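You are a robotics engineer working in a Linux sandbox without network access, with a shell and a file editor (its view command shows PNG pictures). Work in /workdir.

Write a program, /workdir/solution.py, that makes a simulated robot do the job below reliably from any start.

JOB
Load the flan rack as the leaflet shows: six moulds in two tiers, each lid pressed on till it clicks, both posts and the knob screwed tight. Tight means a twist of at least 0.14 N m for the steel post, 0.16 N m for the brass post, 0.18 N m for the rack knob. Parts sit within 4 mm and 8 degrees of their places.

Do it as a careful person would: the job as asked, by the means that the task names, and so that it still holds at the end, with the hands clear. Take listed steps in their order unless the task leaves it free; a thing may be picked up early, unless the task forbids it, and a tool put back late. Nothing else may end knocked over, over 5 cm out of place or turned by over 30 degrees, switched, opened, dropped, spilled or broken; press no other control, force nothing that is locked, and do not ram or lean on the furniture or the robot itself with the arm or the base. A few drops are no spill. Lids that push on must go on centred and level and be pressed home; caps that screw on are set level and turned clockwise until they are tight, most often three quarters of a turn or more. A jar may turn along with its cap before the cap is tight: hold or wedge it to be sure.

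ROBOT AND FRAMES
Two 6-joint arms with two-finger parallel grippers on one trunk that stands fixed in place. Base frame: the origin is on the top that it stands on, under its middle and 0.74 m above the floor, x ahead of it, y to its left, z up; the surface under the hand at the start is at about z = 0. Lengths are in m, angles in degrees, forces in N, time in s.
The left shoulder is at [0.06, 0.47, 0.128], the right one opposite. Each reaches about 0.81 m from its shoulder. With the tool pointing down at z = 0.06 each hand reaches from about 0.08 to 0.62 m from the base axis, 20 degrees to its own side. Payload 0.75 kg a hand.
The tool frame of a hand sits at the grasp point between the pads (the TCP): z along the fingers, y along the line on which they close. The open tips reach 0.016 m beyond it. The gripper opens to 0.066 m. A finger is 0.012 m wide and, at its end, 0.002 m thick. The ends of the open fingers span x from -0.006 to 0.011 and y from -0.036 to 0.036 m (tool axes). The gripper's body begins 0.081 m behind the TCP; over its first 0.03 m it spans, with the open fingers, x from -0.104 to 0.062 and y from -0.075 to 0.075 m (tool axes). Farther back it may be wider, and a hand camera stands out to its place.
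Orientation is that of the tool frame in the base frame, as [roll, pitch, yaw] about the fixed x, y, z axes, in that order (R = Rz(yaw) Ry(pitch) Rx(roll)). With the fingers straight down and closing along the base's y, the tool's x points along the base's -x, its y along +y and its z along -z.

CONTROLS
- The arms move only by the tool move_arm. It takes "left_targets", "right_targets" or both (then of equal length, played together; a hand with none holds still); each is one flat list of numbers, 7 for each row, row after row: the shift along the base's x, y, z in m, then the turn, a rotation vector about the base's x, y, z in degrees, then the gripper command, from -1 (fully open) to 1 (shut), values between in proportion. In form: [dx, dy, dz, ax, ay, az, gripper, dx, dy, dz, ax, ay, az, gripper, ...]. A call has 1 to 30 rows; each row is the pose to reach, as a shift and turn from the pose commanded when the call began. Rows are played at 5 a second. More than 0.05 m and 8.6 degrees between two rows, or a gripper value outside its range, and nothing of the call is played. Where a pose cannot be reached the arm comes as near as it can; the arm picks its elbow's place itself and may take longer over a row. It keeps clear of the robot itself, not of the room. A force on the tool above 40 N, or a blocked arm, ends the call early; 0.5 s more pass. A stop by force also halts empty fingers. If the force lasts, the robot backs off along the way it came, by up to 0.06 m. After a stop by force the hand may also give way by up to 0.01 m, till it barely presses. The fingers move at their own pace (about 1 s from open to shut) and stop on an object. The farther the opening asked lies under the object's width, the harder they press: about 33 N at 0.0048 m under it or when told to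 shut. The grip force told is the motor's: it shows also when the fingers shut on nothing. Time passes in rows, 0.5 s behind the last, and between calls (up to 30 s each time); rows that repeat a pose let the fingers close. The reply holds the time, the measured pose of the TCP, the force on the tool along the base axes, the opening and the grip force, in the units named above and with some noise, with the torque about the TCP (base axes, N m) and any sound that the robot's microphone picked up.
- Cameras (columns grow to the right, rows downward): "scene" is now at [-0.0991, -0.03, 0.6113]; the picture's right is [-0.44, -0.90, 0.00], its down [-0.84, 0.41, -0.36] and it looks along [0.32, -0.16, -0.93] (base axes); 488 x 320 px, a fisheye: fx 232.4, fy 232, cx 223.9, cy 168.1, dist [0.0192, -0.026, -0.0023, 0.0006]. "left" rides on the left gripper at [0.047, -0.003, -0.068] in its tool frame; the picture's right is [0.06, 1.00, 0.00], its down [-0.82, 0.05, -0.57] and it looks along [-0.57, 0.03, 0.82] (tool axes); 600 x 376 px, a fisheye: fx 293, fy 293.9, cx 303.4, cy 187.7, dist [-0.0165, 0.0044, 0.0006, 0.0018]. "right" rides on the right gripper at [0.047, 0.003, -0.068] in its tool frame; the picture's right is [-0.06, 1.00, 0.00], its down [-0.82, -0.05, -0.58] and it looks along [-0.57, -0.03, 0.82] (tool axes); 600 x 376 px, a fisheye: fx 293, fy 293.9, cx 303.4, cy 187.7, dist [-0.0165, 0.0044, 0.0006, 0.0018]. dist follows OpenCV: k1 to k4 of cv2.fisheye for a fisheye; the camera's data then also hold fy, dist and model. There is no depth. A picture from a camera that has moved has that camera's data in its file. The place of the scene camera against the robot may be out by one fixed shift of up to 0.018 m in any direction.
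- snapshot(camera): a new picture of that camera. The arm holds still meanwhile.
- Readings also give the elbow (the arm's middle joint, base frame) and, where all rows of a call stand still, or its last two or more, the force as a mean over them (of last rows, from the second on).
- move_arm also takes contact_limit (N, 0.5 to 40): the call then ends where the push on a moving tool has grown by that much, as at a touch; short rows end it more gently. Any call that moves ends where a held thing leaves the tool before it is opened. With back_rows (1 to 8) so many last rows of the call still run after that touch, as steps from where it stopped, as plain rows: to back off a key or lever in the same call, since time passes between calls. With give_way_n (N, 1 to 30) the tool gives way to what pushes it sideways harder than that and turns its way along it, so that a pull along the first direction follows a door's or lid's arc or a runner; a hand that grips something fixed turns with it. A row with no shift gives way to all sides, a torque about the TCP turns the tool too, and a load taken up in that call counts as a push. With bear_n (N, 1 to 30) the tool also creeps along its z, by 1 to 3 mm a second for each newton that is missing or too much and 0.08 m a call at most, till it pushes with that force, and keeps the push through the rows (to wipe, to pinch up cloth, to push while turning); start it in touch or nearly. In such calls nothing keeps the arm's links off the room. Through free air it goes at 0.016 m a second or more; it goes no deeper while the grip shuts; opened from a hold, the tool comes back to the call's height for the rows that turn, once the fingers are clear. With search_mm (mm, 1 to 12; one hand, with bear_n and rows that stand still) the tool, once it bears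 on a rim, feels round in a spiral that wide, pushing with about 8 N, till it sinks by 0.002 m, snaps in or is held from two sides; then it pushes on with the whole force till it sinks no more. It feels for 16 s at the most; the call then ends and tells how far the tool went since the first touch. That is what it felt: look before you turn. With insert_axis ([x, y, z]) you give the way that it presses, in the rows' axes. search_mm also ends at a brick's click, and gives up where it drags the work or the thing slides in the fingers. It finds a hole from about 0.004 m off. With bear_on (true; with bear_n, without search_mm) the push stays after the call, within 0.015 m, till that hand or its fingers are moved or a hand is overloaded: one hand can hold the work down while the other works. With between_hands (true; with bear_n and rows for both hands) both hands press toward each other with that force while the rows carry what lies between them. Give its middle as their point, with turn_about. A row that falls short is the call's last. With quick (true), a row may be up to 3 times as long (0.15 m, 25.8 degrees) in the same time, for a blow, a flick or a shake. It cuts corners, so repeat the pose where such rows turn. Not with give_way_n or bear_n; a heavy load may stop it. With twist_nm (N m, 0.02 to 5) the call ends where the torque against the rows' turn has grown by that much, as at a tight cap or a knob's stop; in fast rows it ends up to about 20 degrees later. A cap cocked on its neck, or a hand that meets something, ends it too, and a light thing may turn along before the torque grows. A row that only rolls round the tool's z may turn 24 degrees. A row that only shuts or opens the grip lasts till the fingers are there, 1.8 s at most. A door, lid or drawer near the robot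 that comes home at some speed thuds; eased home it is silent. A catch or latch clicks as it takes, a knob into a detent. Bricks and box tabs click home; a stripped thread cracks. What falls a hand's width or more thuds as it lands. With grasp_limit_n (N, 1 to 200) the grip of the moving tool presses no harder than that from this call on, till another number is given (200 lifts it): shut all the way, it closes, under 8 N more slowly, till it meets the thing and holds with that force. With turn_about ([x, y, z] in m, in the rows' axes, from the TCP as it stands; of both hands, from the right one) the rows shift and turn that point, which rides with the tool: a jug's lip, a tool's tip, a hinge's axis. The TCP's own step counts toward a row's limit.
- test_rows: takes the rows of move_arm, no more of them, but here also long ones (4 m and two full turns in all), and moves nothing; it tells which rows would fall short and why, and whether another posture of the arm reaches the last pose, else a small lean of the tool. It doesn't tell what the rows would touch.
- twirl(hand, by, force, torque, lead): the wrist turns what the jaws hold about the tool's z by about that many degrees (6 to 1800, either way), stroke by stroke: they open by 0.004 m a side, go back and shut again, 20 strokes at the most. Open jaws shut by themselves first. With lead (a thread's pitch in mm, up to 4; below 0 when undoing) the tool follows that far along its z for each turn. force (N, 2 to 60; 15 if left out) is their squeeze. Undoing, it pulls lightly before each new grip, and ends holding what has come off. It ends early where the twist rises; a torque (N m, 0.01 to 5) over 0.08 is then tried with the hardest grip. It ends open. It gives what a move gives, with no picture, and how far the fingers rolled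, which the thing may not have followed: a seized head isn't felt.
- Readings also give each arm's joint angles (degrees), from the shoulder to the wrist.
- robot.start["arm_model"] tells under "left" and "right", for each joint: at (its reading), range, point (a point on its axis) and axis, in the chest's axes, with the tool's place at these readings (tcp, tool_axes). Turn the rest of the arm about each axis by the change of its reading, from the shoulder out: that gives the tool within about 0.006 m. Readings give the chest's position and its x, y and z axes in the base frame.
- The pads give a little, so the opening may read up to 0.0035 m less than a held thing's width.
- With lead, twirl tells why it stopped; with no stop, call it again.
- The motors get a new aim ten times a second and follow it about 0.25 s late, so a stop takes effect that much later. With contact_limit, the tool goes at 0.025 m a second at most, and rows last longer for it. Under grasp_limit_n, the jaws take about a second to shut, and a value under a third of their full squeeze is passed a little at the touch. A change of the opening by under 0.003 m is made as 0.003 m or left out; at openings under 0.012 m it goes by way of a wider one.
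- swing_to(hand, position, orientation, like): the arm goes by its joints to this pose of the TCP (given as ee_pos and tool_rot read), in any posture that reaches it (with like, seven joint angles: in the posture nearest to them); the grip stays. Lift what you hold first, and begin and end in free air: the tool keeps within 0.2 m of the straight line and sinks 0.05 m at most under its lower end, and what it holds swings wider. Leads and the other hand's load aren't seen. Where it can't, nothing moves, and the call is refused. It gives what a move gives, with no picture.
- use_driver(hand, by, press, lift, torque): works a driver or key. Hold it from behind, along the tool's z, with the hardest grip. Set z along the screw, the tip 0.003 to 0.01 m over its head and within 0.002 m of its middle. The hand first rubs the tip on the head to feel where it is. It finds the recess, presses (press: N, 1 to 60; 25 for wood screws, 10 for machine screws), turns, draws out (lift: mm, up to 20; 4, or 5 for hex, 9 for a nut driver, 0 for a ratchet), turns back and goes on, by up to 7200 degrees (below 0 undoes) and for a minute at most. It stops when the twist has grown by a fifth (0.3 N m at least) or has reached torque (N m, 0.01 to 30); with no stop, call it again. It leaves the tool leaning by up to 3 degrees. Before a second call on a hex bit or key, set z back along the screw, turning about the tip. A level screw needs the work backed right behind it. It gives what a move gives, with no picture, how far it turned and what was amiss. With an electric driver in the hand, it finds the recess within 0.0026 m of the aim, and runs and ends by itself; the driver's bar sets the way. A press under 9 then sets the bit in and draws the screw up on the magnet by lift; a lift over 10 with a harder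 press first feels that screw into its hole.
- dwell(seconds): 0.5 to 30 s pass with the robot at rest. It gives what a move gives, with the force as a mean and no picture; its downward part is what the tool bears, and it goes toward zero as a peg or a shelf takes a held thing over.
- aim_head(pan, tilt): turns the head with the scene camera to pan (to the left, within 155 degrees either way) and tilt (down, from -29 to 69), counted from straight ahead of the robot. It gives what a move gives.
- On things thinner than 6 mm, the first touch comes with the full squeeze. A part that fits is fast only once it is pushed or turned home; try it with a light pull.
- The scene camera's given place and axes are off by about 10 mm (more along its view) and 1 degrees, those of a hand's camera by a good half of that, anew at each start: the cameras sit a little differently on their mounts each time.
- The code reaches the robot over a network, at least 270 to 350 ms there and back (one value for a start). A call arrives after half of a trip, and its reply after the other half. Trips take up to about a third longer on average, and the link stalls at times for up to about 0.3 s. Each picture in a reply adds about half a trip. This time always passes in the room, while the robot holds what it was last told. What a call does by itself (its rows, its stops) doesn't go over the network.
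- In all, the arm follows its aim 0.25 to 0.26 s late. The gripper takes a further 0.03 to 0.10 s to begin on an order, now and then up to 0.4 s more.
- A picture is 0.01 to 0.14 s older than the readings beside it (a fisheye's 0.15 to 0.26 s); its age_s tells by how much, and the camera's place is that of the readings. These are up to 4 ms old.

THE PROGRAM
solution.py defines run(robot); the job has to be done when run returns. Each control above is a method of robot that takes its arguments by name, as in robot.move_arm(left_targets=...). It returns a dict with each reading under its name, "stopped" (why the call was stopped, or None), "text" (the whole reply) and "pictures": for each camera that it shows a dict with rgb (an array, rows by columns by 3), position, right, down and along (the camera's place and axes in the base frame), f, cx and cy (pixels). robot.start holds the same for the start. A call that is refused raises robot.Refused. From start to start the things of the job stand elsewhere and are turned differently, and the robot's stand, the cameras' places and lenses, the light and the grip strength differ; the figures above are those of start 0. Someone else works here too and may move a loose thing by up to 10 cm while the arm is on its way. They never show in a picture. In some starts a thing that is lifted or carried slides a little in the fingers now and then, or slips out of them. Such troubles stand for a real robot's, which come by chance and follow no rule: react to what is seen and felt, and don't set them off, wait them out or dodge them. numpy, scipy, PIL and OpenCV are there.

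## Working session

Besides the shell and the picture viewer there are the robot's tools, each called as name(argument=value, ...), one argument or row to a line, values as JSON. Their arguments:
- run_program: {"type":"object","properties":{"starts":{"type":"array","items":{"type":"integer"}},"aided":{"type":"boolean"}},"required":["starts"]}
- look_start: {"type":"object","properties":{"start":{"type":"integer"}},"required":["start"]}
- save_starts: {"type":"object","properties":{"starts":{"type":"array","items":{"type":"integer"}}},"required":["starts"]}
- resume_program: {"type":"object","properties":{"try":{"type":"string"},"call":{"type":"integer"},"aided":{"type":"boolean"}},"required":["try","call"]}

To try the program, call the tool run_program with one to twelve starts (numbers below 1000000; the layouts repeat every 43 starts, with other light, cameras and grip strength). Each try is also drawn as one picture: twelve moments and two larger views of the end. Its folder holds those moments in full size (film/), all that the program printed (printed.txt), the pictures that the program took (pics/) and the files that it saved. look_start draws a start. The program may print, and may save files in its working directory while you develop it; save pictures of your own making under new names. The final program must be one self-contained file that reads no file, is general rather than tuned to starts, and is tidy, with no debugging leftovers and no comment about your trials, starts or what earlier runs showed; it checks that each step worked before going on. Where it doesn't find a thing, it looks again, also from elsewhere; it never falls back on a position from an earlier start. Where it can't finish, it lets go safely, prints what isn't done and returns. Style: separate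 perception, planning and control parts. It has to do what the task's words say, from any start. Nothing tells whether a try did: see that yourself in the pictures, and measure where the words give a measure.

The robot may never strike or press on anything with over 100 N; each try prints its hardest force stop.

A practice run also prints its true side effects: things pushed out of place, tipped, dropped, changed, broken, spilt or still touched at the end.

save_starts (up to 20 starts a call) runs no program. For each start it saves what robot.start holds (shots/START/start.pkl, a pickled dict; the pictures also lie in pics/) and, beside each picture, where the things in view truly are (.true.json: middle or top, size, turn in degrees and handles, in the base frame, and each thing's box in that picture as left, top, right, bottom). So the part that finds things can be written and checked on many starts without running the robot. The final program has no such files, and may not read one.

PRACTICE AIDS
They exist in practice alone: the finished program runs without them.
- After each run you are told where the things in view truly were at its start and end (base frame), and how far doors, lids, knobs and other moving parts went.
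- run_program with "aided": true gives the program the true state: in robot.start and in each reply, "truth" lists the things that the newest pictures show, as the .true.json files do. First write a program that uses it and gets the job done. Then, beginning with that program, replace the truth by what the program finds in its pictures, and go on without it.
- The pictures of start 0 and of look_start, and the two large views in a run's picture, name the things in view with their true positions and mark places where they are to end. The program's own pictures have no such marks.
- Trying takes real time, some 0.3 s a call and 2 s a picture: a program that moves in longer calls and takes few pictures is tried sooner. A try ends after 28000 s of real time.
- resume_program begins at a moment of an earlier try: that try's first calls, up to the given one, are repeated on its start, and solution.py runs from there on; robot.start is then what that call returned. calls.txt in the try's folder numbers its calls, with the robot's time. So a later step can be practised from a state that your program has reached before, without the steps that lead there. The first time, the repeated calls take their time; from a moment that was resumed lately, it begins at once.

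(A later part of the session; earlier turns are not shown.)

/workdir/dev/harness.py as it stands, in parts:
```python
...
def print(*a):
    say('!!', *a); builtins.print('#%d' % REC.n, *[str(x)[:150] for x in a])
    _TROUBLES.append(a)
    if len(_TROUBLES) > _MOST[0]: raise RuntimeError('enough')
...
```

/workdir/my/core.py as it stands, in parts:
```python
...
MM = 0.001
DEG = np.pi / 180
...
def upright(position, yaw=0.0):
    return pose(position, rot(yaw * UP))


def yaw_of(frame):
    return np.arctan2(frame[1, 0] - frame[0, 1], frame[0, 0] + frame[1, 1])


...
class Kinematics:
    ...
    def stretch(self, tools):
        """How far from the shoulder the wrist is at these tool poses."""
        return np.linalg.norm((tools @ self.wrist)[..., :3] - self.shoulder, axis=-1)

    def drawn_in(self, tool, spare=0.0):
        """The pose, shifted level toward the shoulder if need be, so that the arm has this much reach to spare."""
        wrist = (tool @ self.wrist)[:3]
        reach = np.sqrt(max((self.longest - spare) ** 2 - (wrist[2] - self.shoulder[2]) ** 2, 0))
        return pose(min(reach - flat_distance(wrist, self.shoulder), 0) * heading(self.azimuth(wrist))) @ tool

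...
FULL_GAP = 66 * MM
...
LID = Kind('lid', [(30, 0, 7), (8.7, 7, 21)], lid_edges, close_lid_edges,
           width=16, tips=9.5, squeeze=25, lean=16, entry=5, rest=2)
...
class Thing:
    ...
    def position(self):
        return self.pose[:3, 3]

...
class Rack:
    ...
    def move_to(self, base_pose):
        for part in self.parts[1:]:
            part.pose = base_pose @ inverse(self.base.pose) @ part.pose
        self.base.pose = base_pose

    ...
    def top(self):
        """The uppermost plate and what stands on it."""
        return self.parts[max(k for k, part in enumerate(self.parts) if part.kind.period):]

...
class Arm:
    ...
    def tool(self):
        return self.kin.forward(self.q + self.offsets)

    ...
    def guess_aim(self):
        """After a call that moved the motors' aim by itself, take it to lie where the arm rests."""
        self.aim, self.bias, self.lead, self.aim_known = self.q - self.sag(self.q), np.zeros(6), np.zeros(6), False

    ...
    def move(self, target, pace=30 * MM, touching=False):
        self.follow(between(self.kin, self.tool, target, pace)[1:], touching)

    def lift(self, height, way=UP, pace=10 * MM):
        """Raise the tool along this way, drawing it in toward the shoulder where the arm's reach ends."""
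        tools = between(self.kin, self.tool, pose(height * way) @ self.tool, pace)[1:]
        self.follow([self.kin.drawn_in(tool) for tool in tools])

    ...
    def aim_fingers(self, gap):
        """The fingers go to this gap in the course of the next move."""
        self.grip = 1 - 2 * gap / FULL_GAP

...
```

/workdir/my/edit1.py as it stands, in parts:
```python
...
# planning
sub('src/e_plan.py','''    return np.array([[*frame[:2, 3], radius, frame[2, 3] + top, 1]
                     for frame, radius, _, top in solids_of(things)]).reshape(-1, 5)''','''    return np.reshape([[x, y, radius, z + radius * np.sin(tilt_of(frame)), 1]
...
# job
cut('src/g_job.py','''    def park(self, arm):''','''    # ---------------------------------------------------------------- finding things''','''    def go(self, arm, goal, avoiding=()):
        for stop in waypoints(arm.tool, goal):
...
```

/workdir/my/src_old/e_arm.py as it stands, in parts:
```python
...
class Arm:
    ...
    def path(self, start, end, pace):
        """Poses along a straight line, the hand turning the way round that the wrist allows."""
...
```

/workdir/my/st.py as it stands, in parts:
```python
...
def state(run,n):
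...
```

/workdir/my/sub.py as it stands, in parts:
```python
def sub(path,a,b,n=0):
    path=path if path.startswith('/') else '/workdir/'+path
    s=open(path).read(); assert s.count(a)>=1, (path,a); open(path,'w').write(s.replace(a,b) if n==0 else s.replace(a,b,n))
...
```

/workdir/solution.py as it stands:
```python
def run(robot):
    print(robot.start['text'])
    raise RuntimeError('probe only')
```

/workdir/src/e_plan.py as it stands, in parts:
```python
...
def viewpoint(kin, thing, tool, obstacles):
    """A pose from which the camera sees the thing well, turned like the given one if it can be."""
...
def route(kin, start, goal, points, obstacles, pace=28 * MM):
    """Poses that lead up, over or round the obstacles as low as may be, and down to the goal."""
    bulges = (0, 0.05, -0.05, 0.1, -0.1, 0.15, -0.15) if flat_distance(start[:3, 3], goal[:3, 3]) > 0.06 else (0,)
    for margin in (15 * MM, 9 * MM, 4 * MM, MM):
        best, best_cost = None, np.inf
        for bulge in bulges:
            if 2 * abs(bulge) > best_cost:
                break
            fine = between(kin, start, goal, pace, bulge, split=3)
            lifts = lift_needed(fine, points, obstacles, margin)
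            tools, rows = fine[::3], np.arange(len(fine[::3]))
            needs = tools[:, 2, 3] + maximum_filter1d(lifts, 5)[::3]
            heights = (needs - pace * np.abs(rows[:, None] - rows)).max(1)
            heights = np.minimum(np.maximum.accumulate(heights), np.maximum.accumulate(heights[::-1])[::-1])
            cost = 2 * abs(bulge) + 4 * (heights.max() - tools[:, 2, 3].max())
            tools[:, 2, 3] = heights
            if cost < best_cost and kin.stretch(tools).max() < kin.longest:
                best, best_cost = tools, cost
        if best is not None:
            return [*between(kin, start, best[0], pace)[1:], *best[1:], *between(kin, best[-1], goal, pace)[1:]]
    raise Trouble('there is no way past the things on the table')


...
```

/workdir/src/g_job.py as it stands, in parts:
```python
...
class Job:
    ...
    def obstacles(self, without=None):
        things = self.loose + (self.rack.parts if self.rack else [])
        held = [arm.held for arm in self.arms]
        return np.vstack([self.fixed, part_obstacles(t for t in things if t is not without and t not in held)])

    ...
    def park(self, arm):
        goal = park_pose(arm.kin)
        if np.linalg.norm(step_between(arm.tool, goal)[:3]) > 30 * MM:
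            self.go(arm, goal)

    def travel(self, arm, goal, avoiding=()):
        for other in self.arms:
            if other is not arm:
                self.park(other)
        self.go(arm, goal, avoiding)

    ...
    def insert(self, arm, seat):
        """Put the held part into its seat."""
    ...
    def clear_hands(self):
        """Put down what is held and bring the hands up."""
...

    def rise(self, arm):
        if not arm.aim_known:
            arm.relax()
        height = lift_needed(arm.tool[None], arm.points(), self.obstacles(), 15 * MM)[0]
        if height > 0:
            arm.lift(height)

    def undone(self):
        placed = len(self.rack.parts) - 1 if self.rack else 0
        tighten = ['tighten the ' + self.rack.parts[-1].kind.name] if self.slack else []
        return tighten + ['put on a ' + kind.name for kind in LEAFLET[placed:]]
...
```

View /workdir/my/a.png

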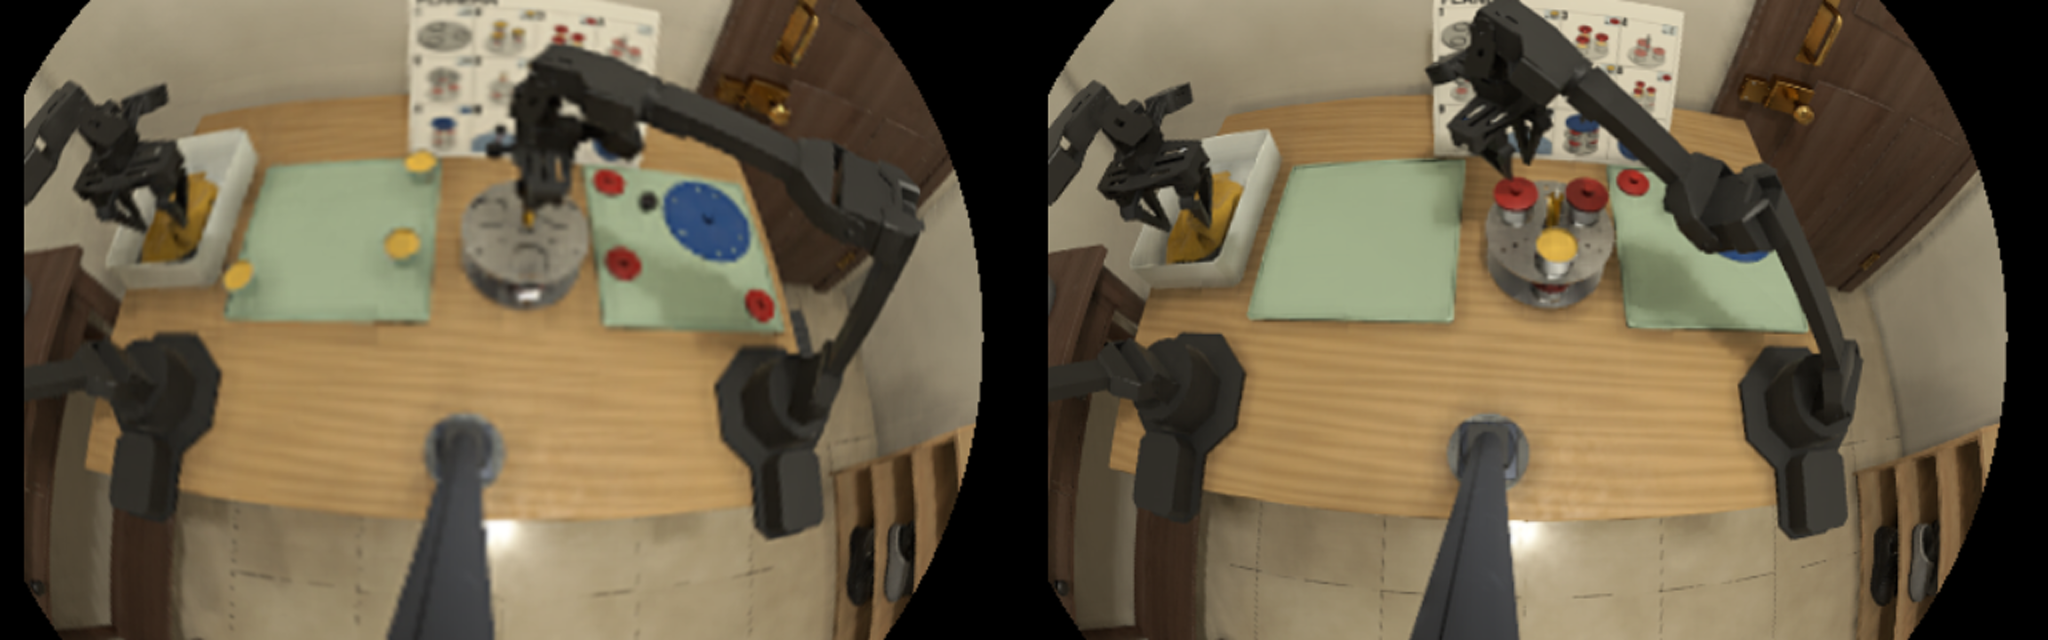

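```bash
cd /workdir && python - <<'EOF'
import sys; sys.path.insert(0,'my')
from sub import *
e='src/e_plan.py'; g='src/g_job.py'
sub(e,'''    for margin in (15 * MM, 9 * MM, 4 * MM, MM):
''','''    longest = max(kin.longest, kin.stretch(start) + 3 * MM)
    for margin in (15 * MM, 9 * MM, 4 * MM, MM):
''')
sub(e,"kin.stretch(tools).max() < kin.longest:\n                best, best_cost = tools, cost","kin.stretch(tools).max() < longest:\n                best, best_cost = [kin.drawn_in(tool) for tool in tools], cost")
sub(g,'''    def rise(self, arm):
''','''    def rise(self, arm):
        """Raise the hand clear of all things, and draw it in if the arm is stretched out."""
''')
sub(g,'''        if height > 0:
            arm.lift(height)

    def undone''','''        if height > 0:
            arm.lift(height)
        if arm.kin.stretch(arm.tool) > arm.kin.longest - 8 * MM:
            arm.move(arm.kin.drawn_in(arm.tool, 10 * MM), 10 * MM)

    def undone''')
EOF
sh my/build.sh final; cat > my/s7.py <<'EOF'
import dry
from st import *
for first in (False,True):
    job=state('040_start27',751); a=job.arms[1]
    job.rack.move_to(upright([.302,-.079,job.rack.level],yaw_of(job.rack.base.pose)))
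    a.q=np.array([57.9,53.8,13.2,-.8,122.7,7.9])*DEG; a.offsets[:]=0; a.guess_aim(); a.aim_known=True; a.gap=.0344; a.aim_fingers(FULL_GAP)
    print('spare',(a.kin.longest-a.kin.stretch(a.tool))/MM)
    if first: job.clear_hands()
    else:
        lid=max((p for p in job.rack.top() if p.kind is LID),key=lambda p:p.position[1]); job.travel(a,viewpoint(a.kin,lid,a.tool,job.obstacles()))
    print(a.tool[:3,3]/MM,a.q/DEG); job.park(a); print(a.tool[:3,3]/MM)
EOF
cd my; python s7.py; python dry.py 4 | cut -c1-250
```

```text
spare -0.08627701895602691
[325.  -33.1 196. ] [58.8 33.4 47.   0.  99.6 -0. ]
[ 219.9 -370.1  237.1]
spare -0.08627701895602691
[333.1 -39.4 178.9] [ 57.9  43.7  32.2  -0.8 113.2   8. ]
[ 220.9 -370.7  237.9]
4 cpu 24 t 889 moR4/12 moR8/34 moL*0/0 moR0/0 liR0/76 liR0/76 liR0/76 stL*0/0 stR0/41 shL24/89 brR0/0 moL*0/0 moR0/2 moL*0/1 moR0/2 moL*8/24 moR0/1 liR0/76 liR0/80 liR0/82 coR0/5 knR0/0
```

```bash
cd /workdir && for d in runs/03[4-9]_* runs/04*; do echo -n "$(basename $d) $(stat -c %y $d/calls.txt | cut -c12-16); "; done; echo; cmp solution.py my/core.py && tail -8 solution.py
```

```text
034_start46 00:00; 035_start47 00:00; 035_start56 00:00; 035_start58 00:00; 035_start62 00:00; 036_start100 00:00; 036_start104 00:00; 036_start90 00:00; 036_start95 00:00; 037_start131 00:00; 037_start134 00:00; 037_start138 00:00; 037_start147 00:00; 038_start134 00:00; 039_start131 00:00; 039_start20 00:00; 039_start21 00:00; 039_start22 00:00; 039_start23 00:00; 039_start24 00:00; 040_start25 00:00; 040_start26 00:00; 040_start27 00:00; 040_start28 00:00; 040_start29 00:00; 040_start30 00:00; 040_start31 00:00; 041_start26 00:00; 041_start27 00:00; 041_start28 00:00; 042_start31 00:00; 042_start32 00:00; 042_start33 00:00; 043_start32 00:00; 


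def run(robot):
    job = Job(robot)
    job.work()
    for doubt in job.doubts:
        print('Not sure: %s.' % doubt)
    print('Not done: %s.' % ', '.join(job.undone()) if job.undone() else 'The rack is loaded.')
```

run_program(
  starts=[34,35,36,37,38,39,40,41,42,75],
  aided=false,
)

```text
start 34: the program ran to its end; ended at 2001 s after 1140 calls; force stops 0; side effects: none; picture: runs/044_start34/film.png
truly, at the start (base frame, m): flan rack base middle [0.296, -0.123, 0.013], turned -83.0 degrees; flan mould middle [0.233, 0.29, 0.027], turned -90.0 degrees; flan mould middle [0.132, 0.221, 0.021], turned -41.0 degrees; flan mould middle [0.158, 0.124, 0.021], turned 121.0 degrees; flan mould middle [0.273, 0.032, 0.027], turned -84.0 degrees; flan mould middle [0.384, 0.05, 0.027], turned -90.0 degrees; flan mould middle [0.468, 0.05, 0.027], turned -90.0 degrees; rack shelf middle [0.406, 0.232, 0.013], turned -90.0 degrees; rack cover middle [0.406, -0.472, 0.013], turned -90.0 degrees; mould lid middle [0.233, -0.53, 0.017], turned -90.0 degrees; mould lid middle [0.233, -0.44, 0.017], turned -90.0 degrees; mould lid middle [0.233, -0.35, 0.017], turned -90.0 degrees; mould lid middle [0.298, -0.29, 0.017], turned -90.0 degrees; mould lid middle [0.384, -0.29, 0.017], turned -90.0 degrees; mould lid middle [0.468, -0.29, 0.017], turned -90.0 degrees; steel post middle [0.312, 0.118, 0.052], turned -90.0 degrees
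truly, at the end (base frame, m): flan rack base middle [0.296, -0.123, 0.013], turned -83.0 degrees; flan mould middle [0.33, -0.167, 0.106], turned -101.0 degrees; flan mould middle [0.24, -0.13, 0.035], turned 97.0 degrees; flan mould middle [0.329, -0.168, 0.035], turned -106.0 degrees; flan mould middle [0.317, -0.072, 0.035], turned -104.0 degrees; flan mould middle [0.24, -0.131, 0.106], turned -171.0 degrees; rack shelf middle [0.295, -0.123, 0.089], turned -82.0 degrees; rack cover middle [0.295, -0.124, 0.16], turned -52.0 degrees; mould lid middle [0.317, -0.072, 0.062], turned 8.0 degrees; mould lid middle [0.329, -0.168, 0.062], turned -53.0 degrees; mould lid middle [0.33, -0.167, 0.132], turned -34.0 degrees; mould lid middle [0.24, -0.13, 0.062], turned -43.0 degrees; mould lid middle [0.24, -0.131, 0.132], turned -32.0 degrees; steel post middle [0.296, -0.123, 0.06], turned -83.0 degrees; rack knob middle [0.296, -0.123, 0.181], turned -77.0 degrees; lid tray middle [0.348, -0.41, 0.006], turned -90.0 degrees
Trouble: the knob is not where it was seen.
The rack is loaded.

start 35: the program ran to its end; ended at 2793 s after 1435 calls; force stops 0; side effects: none; picture: runs/044_start35/film.png
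truly, at the start (base frame, m): flan rack base middle [0.305, -0.121, 0.013], turned -88.0 degrees; flan mould middle [0.233, 0.29, 0.027], turned -90.0 degrees; flan mould middle [0.088, 0.173, 0.021], turned 50.0 degrees; flan mould middle [0.233, 0.183, 0.027], turned -171.0 degrees; flan mould middle [0.298, 0.05, 0.027], turned -90.0 degrees; flan mould middle [0.384, 0.05, 0.027], turned -90.0 degrees; flan mould middle [0.468, 0.05, 0.027], turned -90.0 degrees; rack shelf middle [0.406, 0.232, 0.013], turned -90.0 degrees; rack cover middle [0.406, -0.472, 0.013], turned -90.0 degrees; mould lid middle [0.233, -0.53, 0.017], turned -90.0 degrees; mould lid middle [0.233, -0.44, 0.017], turned -90.0 degrees; mould lid middle [0.13, -0.313, 0.011], turned 76.0 degrees; mould lid middle [0.298, -0.29, 0.017], turned -90.0 degrees; mould lid middle [0.384, -0.29, 0.017], turned -90.0 degrees; mould lid middle [0.468, -0.29, 0.017], turned -90.0 degrees; steel post middle [0.312, 0.118, 0.052], turned -90.0 degrees
truly, at the end (base frame, m): flan rack base middle [0.304, -0.121, 0.013], turned -88.0 degrees; flan mould middle [0.248, -0.123, 0.035], turned -137.0 degrees; flan mould middle [0.332, -0.169, 0.106], turned 60.0 degrees; flan mould middle [0.33, -0.072, 0.035], turned -177.0 degrees; flan mould middle [0.334, -0.169, 0.035], turned -97.0 degrees; flan mould middle [0.248, -0.12, 0.106], turned 179.0 degrees; rack shelf middle [0.304, -0.121, 0.089], turned -90.0 degrees; rack cover middle [0.305, -0.121, 0.16], turned -29.0 degrees; mould lid middle [0.248, -0.123, 0.062], turned -37.0 degrees; mould lid middle [0.333, -0.073, 0.132], turned 76.0 degrees; mould lid middle [0.332, -0.169, 0.132], turned -41.0 degrees; mould lid middle [0.33, -0.072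, 0.062], turned -67.0 degrees; mould lid middle [0.248, -0.12, 0.132], turned -53.0 degrees; steel post middle [0.304, -0.121, 0.06], turned -72.0 degrees; rack knob middle [0.304, -0.121, 0.181], turned -72.0 degrees; lid tray middle [0.348, -0.41, 0.006], turned -90.0 degrees
Trouble: the brass post does not show on its stud.
Trouble: the brass post does not show on its stud.
The rack is loaded.

start 36: the program ran to its end; ended at 1912 s after 1088 calls; force stops 0; side effects: none; picture: runs/044_start36/film.png
truly, at the start (base frame, m): flan rack base middle [0.293, -0.072, 0.013], turned -96.0 degrees; flan mould middle [0.236, 0.277, 0.027], turned 43.0 degrees; flan mould middle [0.088, 0.223, 0.021], turned 165.0 degrees; flan mould middle [0.221, 0.141, 0.027], turned -59.0 degrees; flan mould middle [0.298, 0.1, 0.027], turned -90.0 degrees; flan mould middle [0.384, 0.1, 0.027], turned -90.0 degrees; flan mould middle [0.468, 0.1, 0.027], turned -90.0 degrees; rack shelf middle [0.406, 0.282, 0.013], turned -90.0 degrees; rack cover middle [0.406, -0.422, 0.013], turned -90.0 degrees; mould lid middle [0.233, -0.48, 0.017], turned -90.0 degrees; mould lid middle [0.233, -0.39, 0.017], turned -90.0 degrees; mould lid middle [0.233, -0.3, 0.017], turned -90.0 degrees; mould lid middle [0.298, -0.24, 0.017], turned -90.0 degrees; mould lid middle [0.384, -0.24, 0.017], turned -90.0 degrees; mould lid middle [0.468, -0.24, 0.017], turned -90.0 degrees; steel post middle [0.312, 0.168, 0.052], turned -90.0 degrees
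truly, at the end (base frame, m): flan rack base middle [0.295, -0.074, 0.013], turned -99.0 degrees; flan mould middle [0.315, -0.126, 0.106], turned 13.0 degrees; flan mould middle [0.315, -0.126, 0.035], turned 135.0 degrees; flan mould middle [0.24, -0.066, 0.035], turned -77.0 degrees; flan mould middle [0.331, -0.031, 0.035], turned -108.0 degrees; flan mould middle [0.24, -0.065, 0.106], turned -129.0 degrees; rack shelf middle [0.295, -0.074, 0.089], turned -99.0 degrees; rack cover middle [0.296, -0.074, 0.16], turned -37.0 degrees; mould lid middle [0.24, -0.065, 0.132], turned 18.0 degrees; mould lid middle [0.315, -0.126, 0.062], turned -79.0 degrees; mould lid middle [0.315, -0.126, 0.132], turned -63.0 degrees; mould lid middle [0.24, -0.066, 0.062], turned -60.0 degrees; mould lid middle [0.331, -0.031, 0.062], turned -40.0 degrees; steel post middle [0.295, -0.074, 0.06], turned -76.0 degrees; rack knob middle [0.295, -0.074, 0.181], turned -64.0 degrees; lid tray middle [0.348, -0.36, 0.006], turned -90.0 degrees
Trouble: the cover is not where it was seen.
The rack is loaded.

start 37: the program ran to its end; ended at 1823 s after 1068 calls; force stops 0; side effects: none; picture: runs/044_start37/film.png
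truly, at the start (base frame, m): flan rack base middle [0.312, -0.12, 0.013], turned -87.0 degrees; flan mould middle [0.233, 0.29, 0.027], turned -90.0 degrees; flan mould middle [0.079, 0.166, 0.021], turned 106.0 degrees; flan mould middle [0.233, 0.11, 0.027], turned -90.0 degrees; flan mould middle [0.298, 0.05, 0.027], turned -90.0 degrees; flan mould middle [0.384, 0.05, 0.027], turned -90.0 degrees; flan mould middle [0.468, 0.05, 0.027], turned -90.0 degrees; rack shelf middle [0.406, 0.232, 0.013], turned -90.0 degrees; rack cover middle [0.406, -0.472, 0.013], turned -90.0 degrees; mould lid middle [0.233, -0.53, 0.017], turned -90.0 degrees; mould lid middle [0.233, -0.44, 0.017], turned -90.0 degrees; mould lid middle [0.099, -0.26, 0.011], turned 31.0 degrees; mould lid middle [0.298, -0.29, 0.017], turned -90.0 degrees; mould lid middle [0.384, -0.29, 0.017], turned -90.0 degrees; mould lid middle [0.468, -0.29, 0.017], turned -90.0 degrees; steel post middle [0.312, 0.118, 0.052], turned -90.0 degrees
truly, at the end (base frame, m): flan rack base middle [0.312, -0.12, 0.013], turned -87.0 degrees; flan mould middle [0.343, -0.165, 0.106], turned -103.0 degrees; flan mould middle [0.338, -0.071, 0.035], turned -108.0 degrees; flan mould middle [0.256, -0.123, 0.035], turned -85.0 degrees; flan mould middle [0.256, -0.123, 0.106], turned 175.0 degrees; rack shelf middle [0.312, -0.119, 0.089], turned -86.0 degrees; rack cover middle [0.312, -0.121, 0.16], turned -55.0 degrees; mould lid middle [0.338, -0.071, 0.062], turned 2.0 degrees; mould lid middle [0.256, -0.123, 0.062], turned 13.0 degrees; mould lid middle [0.336, -0.069, 0.132], turned -67.0 degrees; mould lid middle [0.343, -0.165, 0.132], turned -39.0 degrees; mould lid middle [0.256, -0.123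, 0.132], turned -39.0 degrees; steel post middle [0.312, -0.12, 0.06], turned -72.0 degrees; brass post middle [0.312, -0.12, 0.136], turned -60.0 degrees; rack knob middle [0.312, -0.12, 0.181], turned -71.0 degrees; lid tray middle [0.348, -0.41, 0.006], turned -90.0 degrees
The rack is loaded.

start 38: the program ran to its end; ended at 1818 s after 1098 calls; force stops 0; side effects: none; picture: runs/044_start38/film.png
truly, at the start (base frame, m): flan rack base middle [0.29, -0.069, 0.013], turned -90.0 degrees; flan mould middle [0.153, 0.183, 0.021], turned 43.0 degrees; flan mould middle [0.246, 0.251, 0.027], turned 33.0 degrees; flan mould middle [0.233, 0.16, 0.027], turned -90.0 degrees; flan mould middle [0.298, 0.1, 0.027], turned -90.0 degrees; flan mould middle [0.384, 0.1, 0.027], turned -90.0 degrees; flan mould middle [0.468, 0.1, 0.027], turned -90.0 degrees; rack shelf middle [0.406, 0.282, 0.013], turned -90.0 degrees; rack cover middle [0.406, -0.422, 0.013], turned -90.0 degrees; mould lid middle [0.233, -0.48, 0.017], turned -90.0 degrees; mould lid middle [0.233, -0.39, 0.017], turned -90.0 degrees; mould lid middle [0.132, -0.228, 0.011], turned -51.0 degrees; mould lid middle [0.298, -0.24, 0.017], turned -90.0 degrees; mould lid middle [0.384, -0.24, 0.017], turned -90.0 degrees; mould lid middle [0.468, -0.24, 0.017], turned -90.0 degrees; steel post middle [0.312, 0.168, 0.052], turned -90.0 degrees
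truly, at the end (base frame, m): flan rack base middle [0.29, -0.07, 0.013], turned -90.0 degrees; flan mould middle [0.316, -0.021, 0.106], turned 35.0 degrees; flan mould middle [0.318, -0.021, 0.035], turned 23.0 degrees; flan mould middle [0.317, -0.118, 0.106], turned -101.0 degrees; flan mould middle [0.234, -0.07, 0.035], turned -100.0 degrees; flan mould middle [0.317, -0.118, 0.035], turned -149.0 degrees; flan mould middle [0.233, -0.07, 0.106], turned -119.0 degrees; rack shelf middle [0.289, -0.069, 0.089], turned -89.0 degrees; rack cover middle [0.29, -0.07, 0.16], turned -58.0 degrees; mould lid middle [0.317, -0.118, 0.062], turned -81.0 degrees; mould lid middle [0.317, -0.118, 0.132], turned -52.0 degrees; mould lid middle [0.234, -0.07, 0.062], turned -43.0 degrees; mould lid middle [0.233, -0.07, 0.132], turned -50.0 degrees; brass post middle [0.29, -0.07, 0.136], turned -70.0 degrees; rack knob middle [0.29, -0.07, 0.181], turned -117.0 degrees; lid tray middle [0.348, -0.36, 0.006], turned -90.0 degrees
The rack is loaded.

start 39: the program ran to its end; ended at 2537 s after 1436 calls; force stops 2, the hardest at 150 N; side effects: none; picture: runs/044_start39/film.png
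truly, at the start (base frame, m): flan rack base middle [0.338, -0.075, 0.013], turned -79.0 degrees; flan mould middle [0.247, 0.352, 0.027], turned 136.0 degrees; flan mould middle [0.236, 0.238, 0.027], turned 103.0 degrees; flan mould middle [0.122, 0.258, 0.021], turned 29.0 degrees; flan mould middle [0.298, 0.1, 0.027], turned -90.0 degrees; flan mould middle [0.384, 0.1, 0.027], turned -90.0 degrees; flan mould middle [0.468, 0.1, 0.027], turned -90.0 degrees; rack shelf middle [0.406, 0.282, 0.013], turned -90.0 degrees; rack cover middle [0.406, -0.422, 0.013], turned -90.0 degrees; mould lid middle [0.233, -0.48, 0.017], turned -90.0 degrees; mould lid middle [0.233, -0.39, 0.017], turned -90.0 degrees; mould lid middle [0.12, -0.31, 0.011], turned 141.0 degrees; mould lid middle [0.298, -0.24, 0.017], turned -90.0 degrees; mould lid middle [0.384, -0.24, 0.017], turned -90.0 degrees; mould lid middle [0.468, -0.24, 0.017], turned -90.0 degrees; steel post middle [0.312, 0.168, 0.052], turned -90.0 degrees
truly, at the end (base frame, m): flan rack base middle [0.338, -0.075, 0.013], turned -80.0 degrees; flan mould middle [0.284, -0.085, 0.106], turned 76.0 degrees; flan mould middle [0.375, -0.117, 0.035], turned 40.0 degrees; flan mould middle [0.283, -0.085, 0.035], turned 28.0 degrees; flan mould middle [0.358, -0.022, 0.035], turned -99.0 degrees; flan mould middle [0.229, -0.034, 0.025], turned -20.0 degrees; rack shelf middle [0.339, -0.075, 0.089], turned -79.0 degrees; rack cover middle [0.339, -0.074, 0.16], turned -51.0 degrees; mould lid middle [0.206, -0.046, 0.03], turned 113.0 degrees; mould lid middle [0.283, -0.085, 0.062], turned -70.0 degrees; mould lid middle [0.358, -0.022, 0.062], turned -29.0 degrees; mould lid middle [0.284, -0.085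, 0.132], turned -60.0 degrees; steel post middle [0.338, -0.075, 0.06], turned -70.0 degrees; brass post middle [0.338, -0.075, 0.136], turned -81.0 degrees; rack knob middle [0.338, -0.075, 0.181], turned -91.0 degrees; lid tray middle [0.348, -0.36, 0.006], turned -90.0 degrees
Trouble: the mould is not where it was seen.
Trouble: the right arm was stopped: stopped in row 20 (right hand): the force on the tool passed its limit at 150 N (the readings are from after the stop); the commanded pose is now the measured one.
Trouble: the cover has turned.
Trouble: the right arm was stopped: stopped in row 6 (right hand): the force on the tool passed its limit at 40 N (the readings are from after the stop); the commanded pose is now the measured one.
The rack is loaded.

start 40: the program ran to its end; ended at 1867 s after 1078 calls; force stops 0; side effects: none; picture: runs/044_start40/film.png
truly, at the start (base frame, m): flan rack base middle [0.336, -0.073, 0.013], turned -171.0 degrees; flan mould middle [0.233, 0.34, 0.027], turned -90.0 degrees; flan mould middle [0.116, 0.266, 0.021], turned 8.0 degrees; flan mould middle [0.233, 0.16, 0.027], turned -90.0 degrees; flan mould middle [0.286, 0.083, 0.027], turned -165.0 degrees; flan mould middle [0.384, 0.1, 0.027], turned -90.0 degrees; flan mould middle [0.454, 0.093, 0.027], turned -175.0 degrees; rack shelf middle [0.406, 0.282, 0.013], turned -90.0 degrees; rack cover middle [0.406, -0.422, 0.013], turned -90.0 degrees; mould lid middle [0.233, -0.48, 0.017], turned -90.0 degrees; mould lid middle [0.233, -0.39, 0.017], turned -90.0 degrees; mould lid middle [0.111, -0.224, 0.011], turned -88.0 degrees; mould lid middle [0.298, -0.24, 0.017], turned -90.0 degrees; mould lid middle [0.384, -0.24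, 0.017], turned -90.0 degrees; mould lid middle [0.468, -0.24, 0.017], turned -90.0 degrees; steel post middle [0.312, 0.168, 0.052], turned -90.0 degrees
truly, at the end (base frame, m): flan rack base middle [0.336, -0.073, 0.013], turned -171.0 degrees; flan mould middle [0.293, -0.108, 0.106], turned -161.0 degrees; flan mould middle [0.327, -0.018, 0.035], turned 18.0 degrees; flan mould middle [0.389, -0.093, 0.106], turned -171.0 degrees; flan mould middle [0.388, -0.093, 0.035], turned 175.0 degrees; flan mould middle [0.328, -0.018, 0.106], turned -101.0 degrees; flan mould middle [0.292, -0.108, 0.035], turned 121.0 degrees; rack shelf middle [0.337, -0.073, 0.089], turned -171.0 degrees; rack cover middle [0.335, -0.073, 0.16], turned -52.0 degrees; mould lid middle [0.327, -0.018, 0.062], turned -52.0 degrees; mould lid middle [0.388, -0.093, 0.062], turned -121.0 degrees; mould lid middle [0.292, -0.108, 0.062], turned -83.0 degrees; mould lid middle [0.293, -0.108, 0.132], turned -43.0 degrees; rack knob middle [0.336, -0.073, 0.181], turned -76.0 degrees; lid tray middle [0.348, -0.36, 0.006], turned -90.0 degrees; yellow t-shirt middle [0.391, 0.518, 0.037], its own corners (two of the hem, then the upper outer ends) [[0.388, 0.522, 0.029], [0.397, 0.513, 0.006], [0.413, 0.587, 0.006], [0.402, 0.438, 0.026]], the middle of its top edge [0.453, 0.522, 0.01], 21% lying open
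Trouble: the mould that is to get its lid does not show.
The rack is loaded.

start 41: the program ran to its end; ended at 1929 s after 1129 calls; force stops 0; side effects: none; picture: runs/044_start41/film.png
truly, at the start (base frame, m): flan rack base middle [0.376, -0.068, 0.013], turned -103.0 degrees; flan mould middle [0.233, 0.34, 0.027], turned -90.0 degrees; flan mould middle [0.143, 0.256, 0.021], turned 162.0 degrees; flan mould middle [0.222, 0.17, 0.027], turned -17.0 degrees; flan mould middle [0.298, 0.1, 0.027], turned -90.0 degrees; flan mould middle [0.387, 0.123, 0.027], turned -123.0 degrees; flan mould middle [0.468, 0.1, 0.027], turned -90.0 degrees; rack shelf middle [0.406, 0.282, 0.013], turned -90.0 degrees; rack cover middle [0.406, -0.422, 0.013], turned -90.0 degrees; mould lid middle [0.233, -0.48, 0.017], turned -90.0 degrees; mould lid middle [0.233, -0.39, 0.017], turned -90.0 degrees; mould lid middle [0.029, -0.199, 0.011], turned -58.0 degrees; mould lid middle [0.29, -0.247, 0.017], turned -91.0 degrees; mould lid middle [0.384, -0.24, 0.017], turned -90.0 degrees; mould lid middle [0.468, -0.24, 0.017], turned -90.0 degrees; steel post middle [0.312, 0.168, 0.052], turned -90.0 degrees
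truly, at the end (base frame, m): flan rack base middle [0.376, -0.069, 0.013], turned -103.0 degrees; flan mould middle [0.393, -0.122, 0.106], turned -133.0 degrees; flan mould middle [0.392, -0.122, 0.035], turned 141.0 degrees; flan mould middle [0.321, -0.057, 0.035], turned -94.0 degrees; flan mould middle [0.32, -0.059, 0.106], turned -136.0 degrees; flan mould middle [0.412, -0.028, 0.106], turned -121.0 degrees; rack shelf middle [0.375, -0.069, 0.089], turned 139.0 degrees; rack cover middle [0.376, -0.068, 0.16], turned -39.0 degrees; mould lid middle [0.392, -0.122, 0.062], turned -42.0 degrees; mould lid middle [0.393, -0.122, 0.132], turned -92.0 degrees; mould lid middle [0.412, -0.028, 0.132], turned -85.0 degrees; mould lid middle [0.321, -0.057, 0.062], turned -63.0 degrees; mould lid middle [0.32, -0.059, 0.132], turned -63.0 degrees; brass post middle [0.376, -0.069, 0.136], turned -80.0 degrees; rack knob middle [0.376, -0.069, 0.181], turned 17.0 degrees; lid tray middle [0.348, -0.36, 0.006], turned -90.0 degrees
The rack is loaded.

start 42: the program ran to its end; ended at 1779 s after 1047 calls; force stops 0; side effects: none; picture: runs/044_start42/film.png
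truly, at the start (base frame, m): flan rack base middle [0.216, -0.07, 0.013], turned 176.0 degrees; flan mould middle [0.233, 0.34, 0.027], turned -90.0 degrees; flan mould middle [0.242, 0.222, 0.027], turned -174.0 degrees; flan mould middle [0.155, 0.189, 0.021], turned 167.0 degrees; flan mould middle [0.298, 0.1, 0.027], turned -90.0 degrees; flan mould middle [0.384, 0.1, 0.027], turned -90.0 degrees; flan mould middle [0.468, 0.1, 0.027], turned -90.0 degrees; rack shelf middle [0.406, 0.282, 0.013], turned -90.0 degrees; rack cover middle [0.406, -0.422, 0.013], turned -90.0 degrees; mould lid middle [0.233, -0.48, 0.017], turned -90.0 degrees; mould lid middle [0.233, -0.39, 0.017], turned -90.0 degrees; mould lid middle [0.055, -0.251, 0.011], turned 131.0 degrees; mould lid middle [0.293, -0.25, 0.017], turned 2.0 degrees; mould lid middle [0.384, -0.24, 0.017], turned -90.0 degrees; mould lid middle [0.468, -0.24, 0.017], turned -90.0 degrees; steel post middle [0.312, 0.168, 0.052], turned -90.0 degrees
truly, at the end (base frame, m): flan rack base middle [0.216, -0.071, 0.013], turned 176.0 degrees; flan mould middle [0.164, -0.094, 0.106], turned -139.0 degrees; flan mould middle [0.22, -0.016, 0.035], turned 159.0 degrees; flan mould middle [0.165, -0.095, 0.035], turned -115.0 degrees; flan mould middle [0.262, -0.102, 0.035], turned -126.0 degrees; flan mould middle [0.261, -0.104, 0.106], turned -11.0 degrees; rack shelf middle [0.215, -0.071, 0.089], turned 174.0 degrees; rack cover middle [0.217, -0.07, 0.16], turned -35.0 degrees; mould lid middle [0.262, -0.102, 0.062], turned 106.0 degrees; mould lid middle [0.261, -0.104, 0.132], turned -24.0 degrees; mould lid middle [0.165, -0.095, 0.062], turned -55.0 degrees; mould lid middle [0.164,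 -0.094, 0.132], turned -26.0 degrees; steel post middle [0.216, -0.071, 0.06], turned -128.0 degrees; brass post middle [0.216, -0.071, 0.136], turned -71.0 degrees; rack knob middle [0.216, -0.071, 0.181], turned -87.0 degrees; lid tray middle [0.348, -0.36, 0.006], turned -90.0 degrees
The rack is loaded.

start 75: the program ran to its end; ended at 1764 s after 1072 calls; force stops 0; side effects: none; picture: runs/044_start75/film.png
truly, at the start (base frame, m): flan rack base middle [0.302, -0.078, 0.013], turned -88.0 degrees; flan mould middle [0.245, 0.354, 0.027], turned -78.0 degrees; flan mould middle [0.154, 0.177, 0.021], turned 13.0 degrees; flan mould middle [0.248, 0.226, 0.027], turned 1.0 degrees; flan mould middle [0.298, 0.1, 0.027], turned -90.0 degrees; flan mould middle [0.384, 0.1, 0.027], turned -90.0 degrees; flan mould middle [0.466, 0.087, 0.027], turned -93.0 degrees; rack shelf middle [0.406, 0.282, 0.013], turned -90.0 degrees; rack cover middle [0.406, -0.422, 0.013], turned -90.0 degrees; mould lid middle [0.236, -0.483, 0.017], turned -122.0 degrees; mould lid middle [0.233, -0.39, 0.017], turned -90.0 degrees; mould lid middle [0.123, -0.215, 0.011], turned -72.0 degrees; mould lid middle [0.298, -0.24, 0.017], turned -90.0 degrees; mould lid middle [0.384, -0.24, 0.017], turned -90.0 degrees; mould lid middle [0.468, -0.24, 0.017], turned -90.0 degrees; steel post middle [0.312, 0.168, 0.052], turned -90.0 degrees
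truly, at the end (base frame, m): flan rack base middle [0.301, -0.079, 0.013], turned -88.0 degrees; flan mould middle [0.245, -0.08, 0.106], turned -126.0 degrees; flan mould middle [0.331, -0.126, 0.035], turned -28.0 degrees; flan mould middle [0.328, -0.03, 0.035], turned -7.0 degrees; flan mould middle [0.331, -0.126, 0.106], turned -98.0 degrees; flan mould middle [0.246, -0.081, 0.035], turned -108.0 degrees; flan mould middle [0.328, -0.028, 0.106], turned -132.0 degrees; rack shelf middle [0.301, -0.078, 0.089], turned -88.0 degrees; rack cover middle [0.302, -0.079, 0.16], turned -57.0 degrees; mould lid middle [0.331, -0.126, 0.132], turned -22.0 degrees; mould lid middle [0.331, -0.126, 0.062], turned -110.0 degrees; mould lid middle [0.328, -0.028, 0.132], turned -41.0 degrees; mould lid middle [0.246, -0.081, 0.062], turned -48.0 degrees; mould lid middle [0.245, -0.08, 0.132], turned -48.0 degrees; steel post middle [0.301, -0.079, 0.06], turned 168.0 degrees; brass post middle [0.301, -0.079, 0.136], turned -68.0 degrees
The rack is loaded.
```

```bash
cd /workdir; ls runs/044_start39 runs/044_start39/film; cat runs/044_start39/printed.txt; wc -l runs/044_start39/calls.txt; ls runs/044_start39/pics | wc -l
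```

```text
runs/044_start39:
calls.txt
film
film.png
pics
printed.txt
solution.py

runs/044_start39/film:
00_0s.png
01_62s.png
02_134s.png
03_250s.png
04_395s.png
05_609s.png
06_931s.png
07_1146s.png
08_1412s.png
09_1738s.png
10_2139s.png
11_2537s.png
Trouble: the mould is not where it was seen.
Trouble: the right arm was stopped: stopped in row 20 (right hand): the force on the tool passed its limit at 150 N (the readings are from after the stop); the commanded pose is now the measured one.
Trouble: the cover has turned.
Trouble: the right arm was stopped: stopped in row 6 (right hand): the force on the tool passed its limit at 40 N (the readings are from after the stop); the commanded pose is now the measured one.
The rack is loaded.
1436 runs/044_start39/calls.txt
464
```

View /workdir/runs/044_start39/film.png

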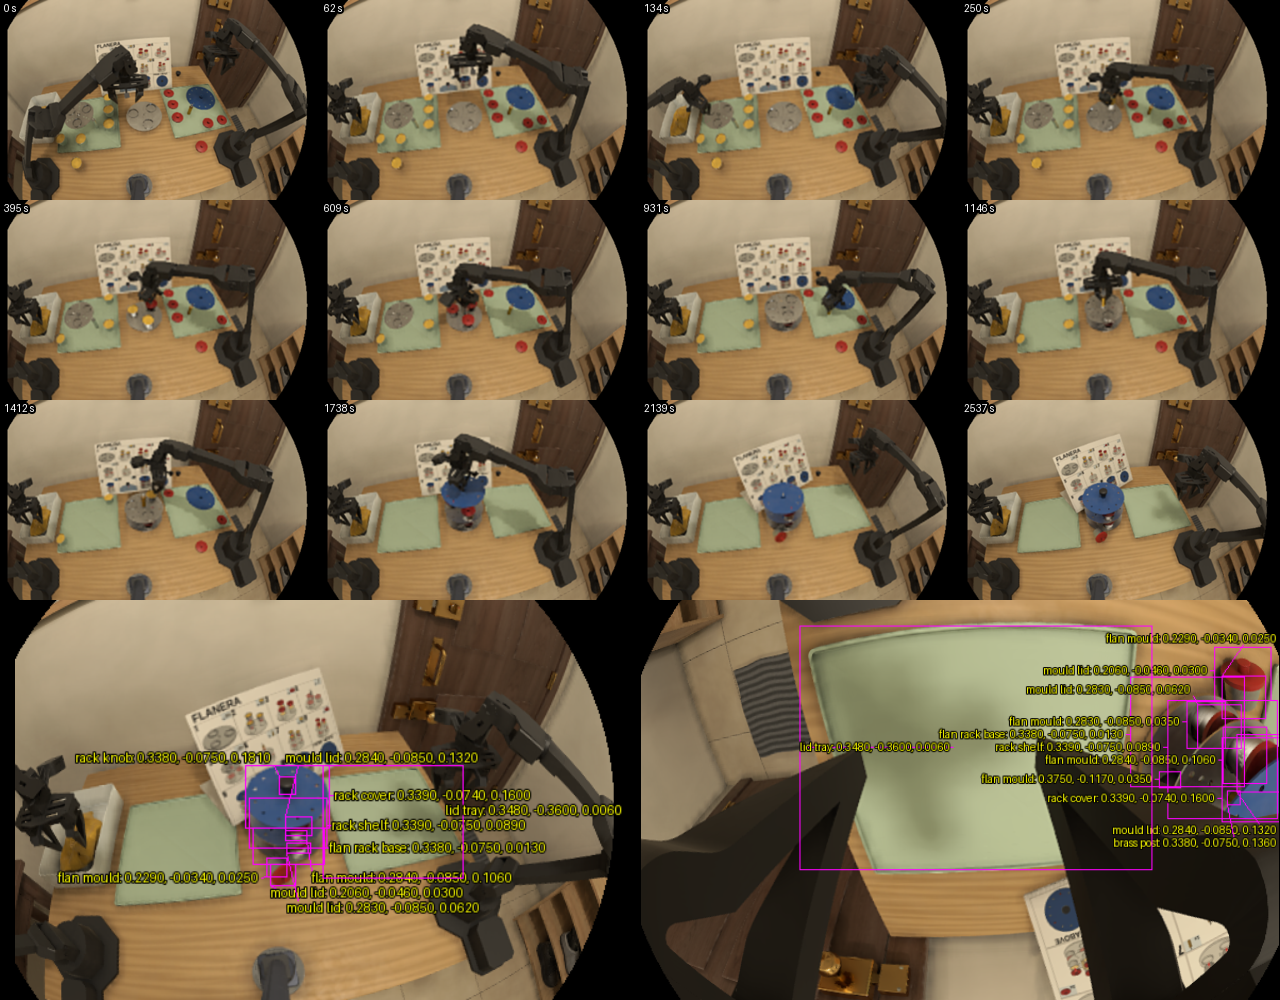

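```bash
cd /workdir; head -5 runs/044_start39/calls.txt | cut -c1-300; grep -n -i "stop\|150" runs/044_start39/calls.txt | cut -c1-260 | tail -30; awk 'NR>=1000 && NR<=1436' runs/044_start39/calls.txt | cut -c1-150 | head -5
```

```text
1 1.2 s swing_to
2 2.2 s swing_to
3 4.9 s move_arm
4 9.8 s move_arm
5 10.2 s snapshot
63:63 150.3 s snapshot
150:150 346.1 s move_arm
670:670 1150.2 s move_arm
841:841 1500.7 s move_arm
842:842 1501.8 s move_arm
843:843 1503.3 s move_arm
844:844 1505.3 s move_arm
1150:1150 2111.4 s move_arm
1000 1796.8 s snapshot
1001 1804.0 s move_arm
1002 1805.2 s move_arm
1003 1805.5 s snapshot
1004 1812.7 s move_arm
```

```bash
cd /workdir; ls runs/044_start39/pics | grep png | tail -100 | tr '\n' ' '; wc -l src/*.py
```

```text
174_left.png 181_left.png 185_right.png 187_right.png 189_right.png 199_right.png 216_right.png 218_right.png 221_right.png 223_right.png 234_right.png 246_right.png 248_right.png 251_right.png 253_right.png 261_right.png 275_right.png 278_left.png 280_left.png 294_left.png 303_right.png 305_right.png 307_right.png 319_right.png 372_right.png 381_right.png 389_right.png 419_right.png 449_right.png 476_right.png 507_right.png 528_left.png 530_left.png 532_left.png 541_left.png 551_left.png 554_right.png 556_right.png 558_right.png 567_right.png 624_right.png 630_right.png 638_right.png 670_right.png 701_right.png 730_right.png 759_left.png 762_left.png 775_left.png 783_right.png 785_right.png 788_left.png 791_left.png 793_left.png 795_left.png 797_left.png 799_left.png 802_left.png 805_left.png 807_left.png 810_right.png 812_right.png 814_right.png 816_right.png 818_right.png 820_right.png 824_right.png 827_right.png 829_right.png 831_right.png 833_right.png 835_right.png 842_right.png 851_right.png 854_left.png 856_left.png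 858_left.png 871_left.png 882_left.png 884_left.png 886_left.png 896_left.png 904_right.png 906_right.png 908_right.png 919_right.png 930_right.png 932_right.png 935_right.png 937_right.png 948_right.png 962_right.png 964_right.png 966_right.png 968_right.png 979_right.png 993_right.png 995_right.png 997_right.png 999_right.png    184 src/a_geometry.py
   170 src/b_picture.py
   342 src/c_parts.py
   620 src/d_search.py
   268 src/e_plan.py
   302 src/f_arm.py
   669 src/g_job.py
  2555 total
```

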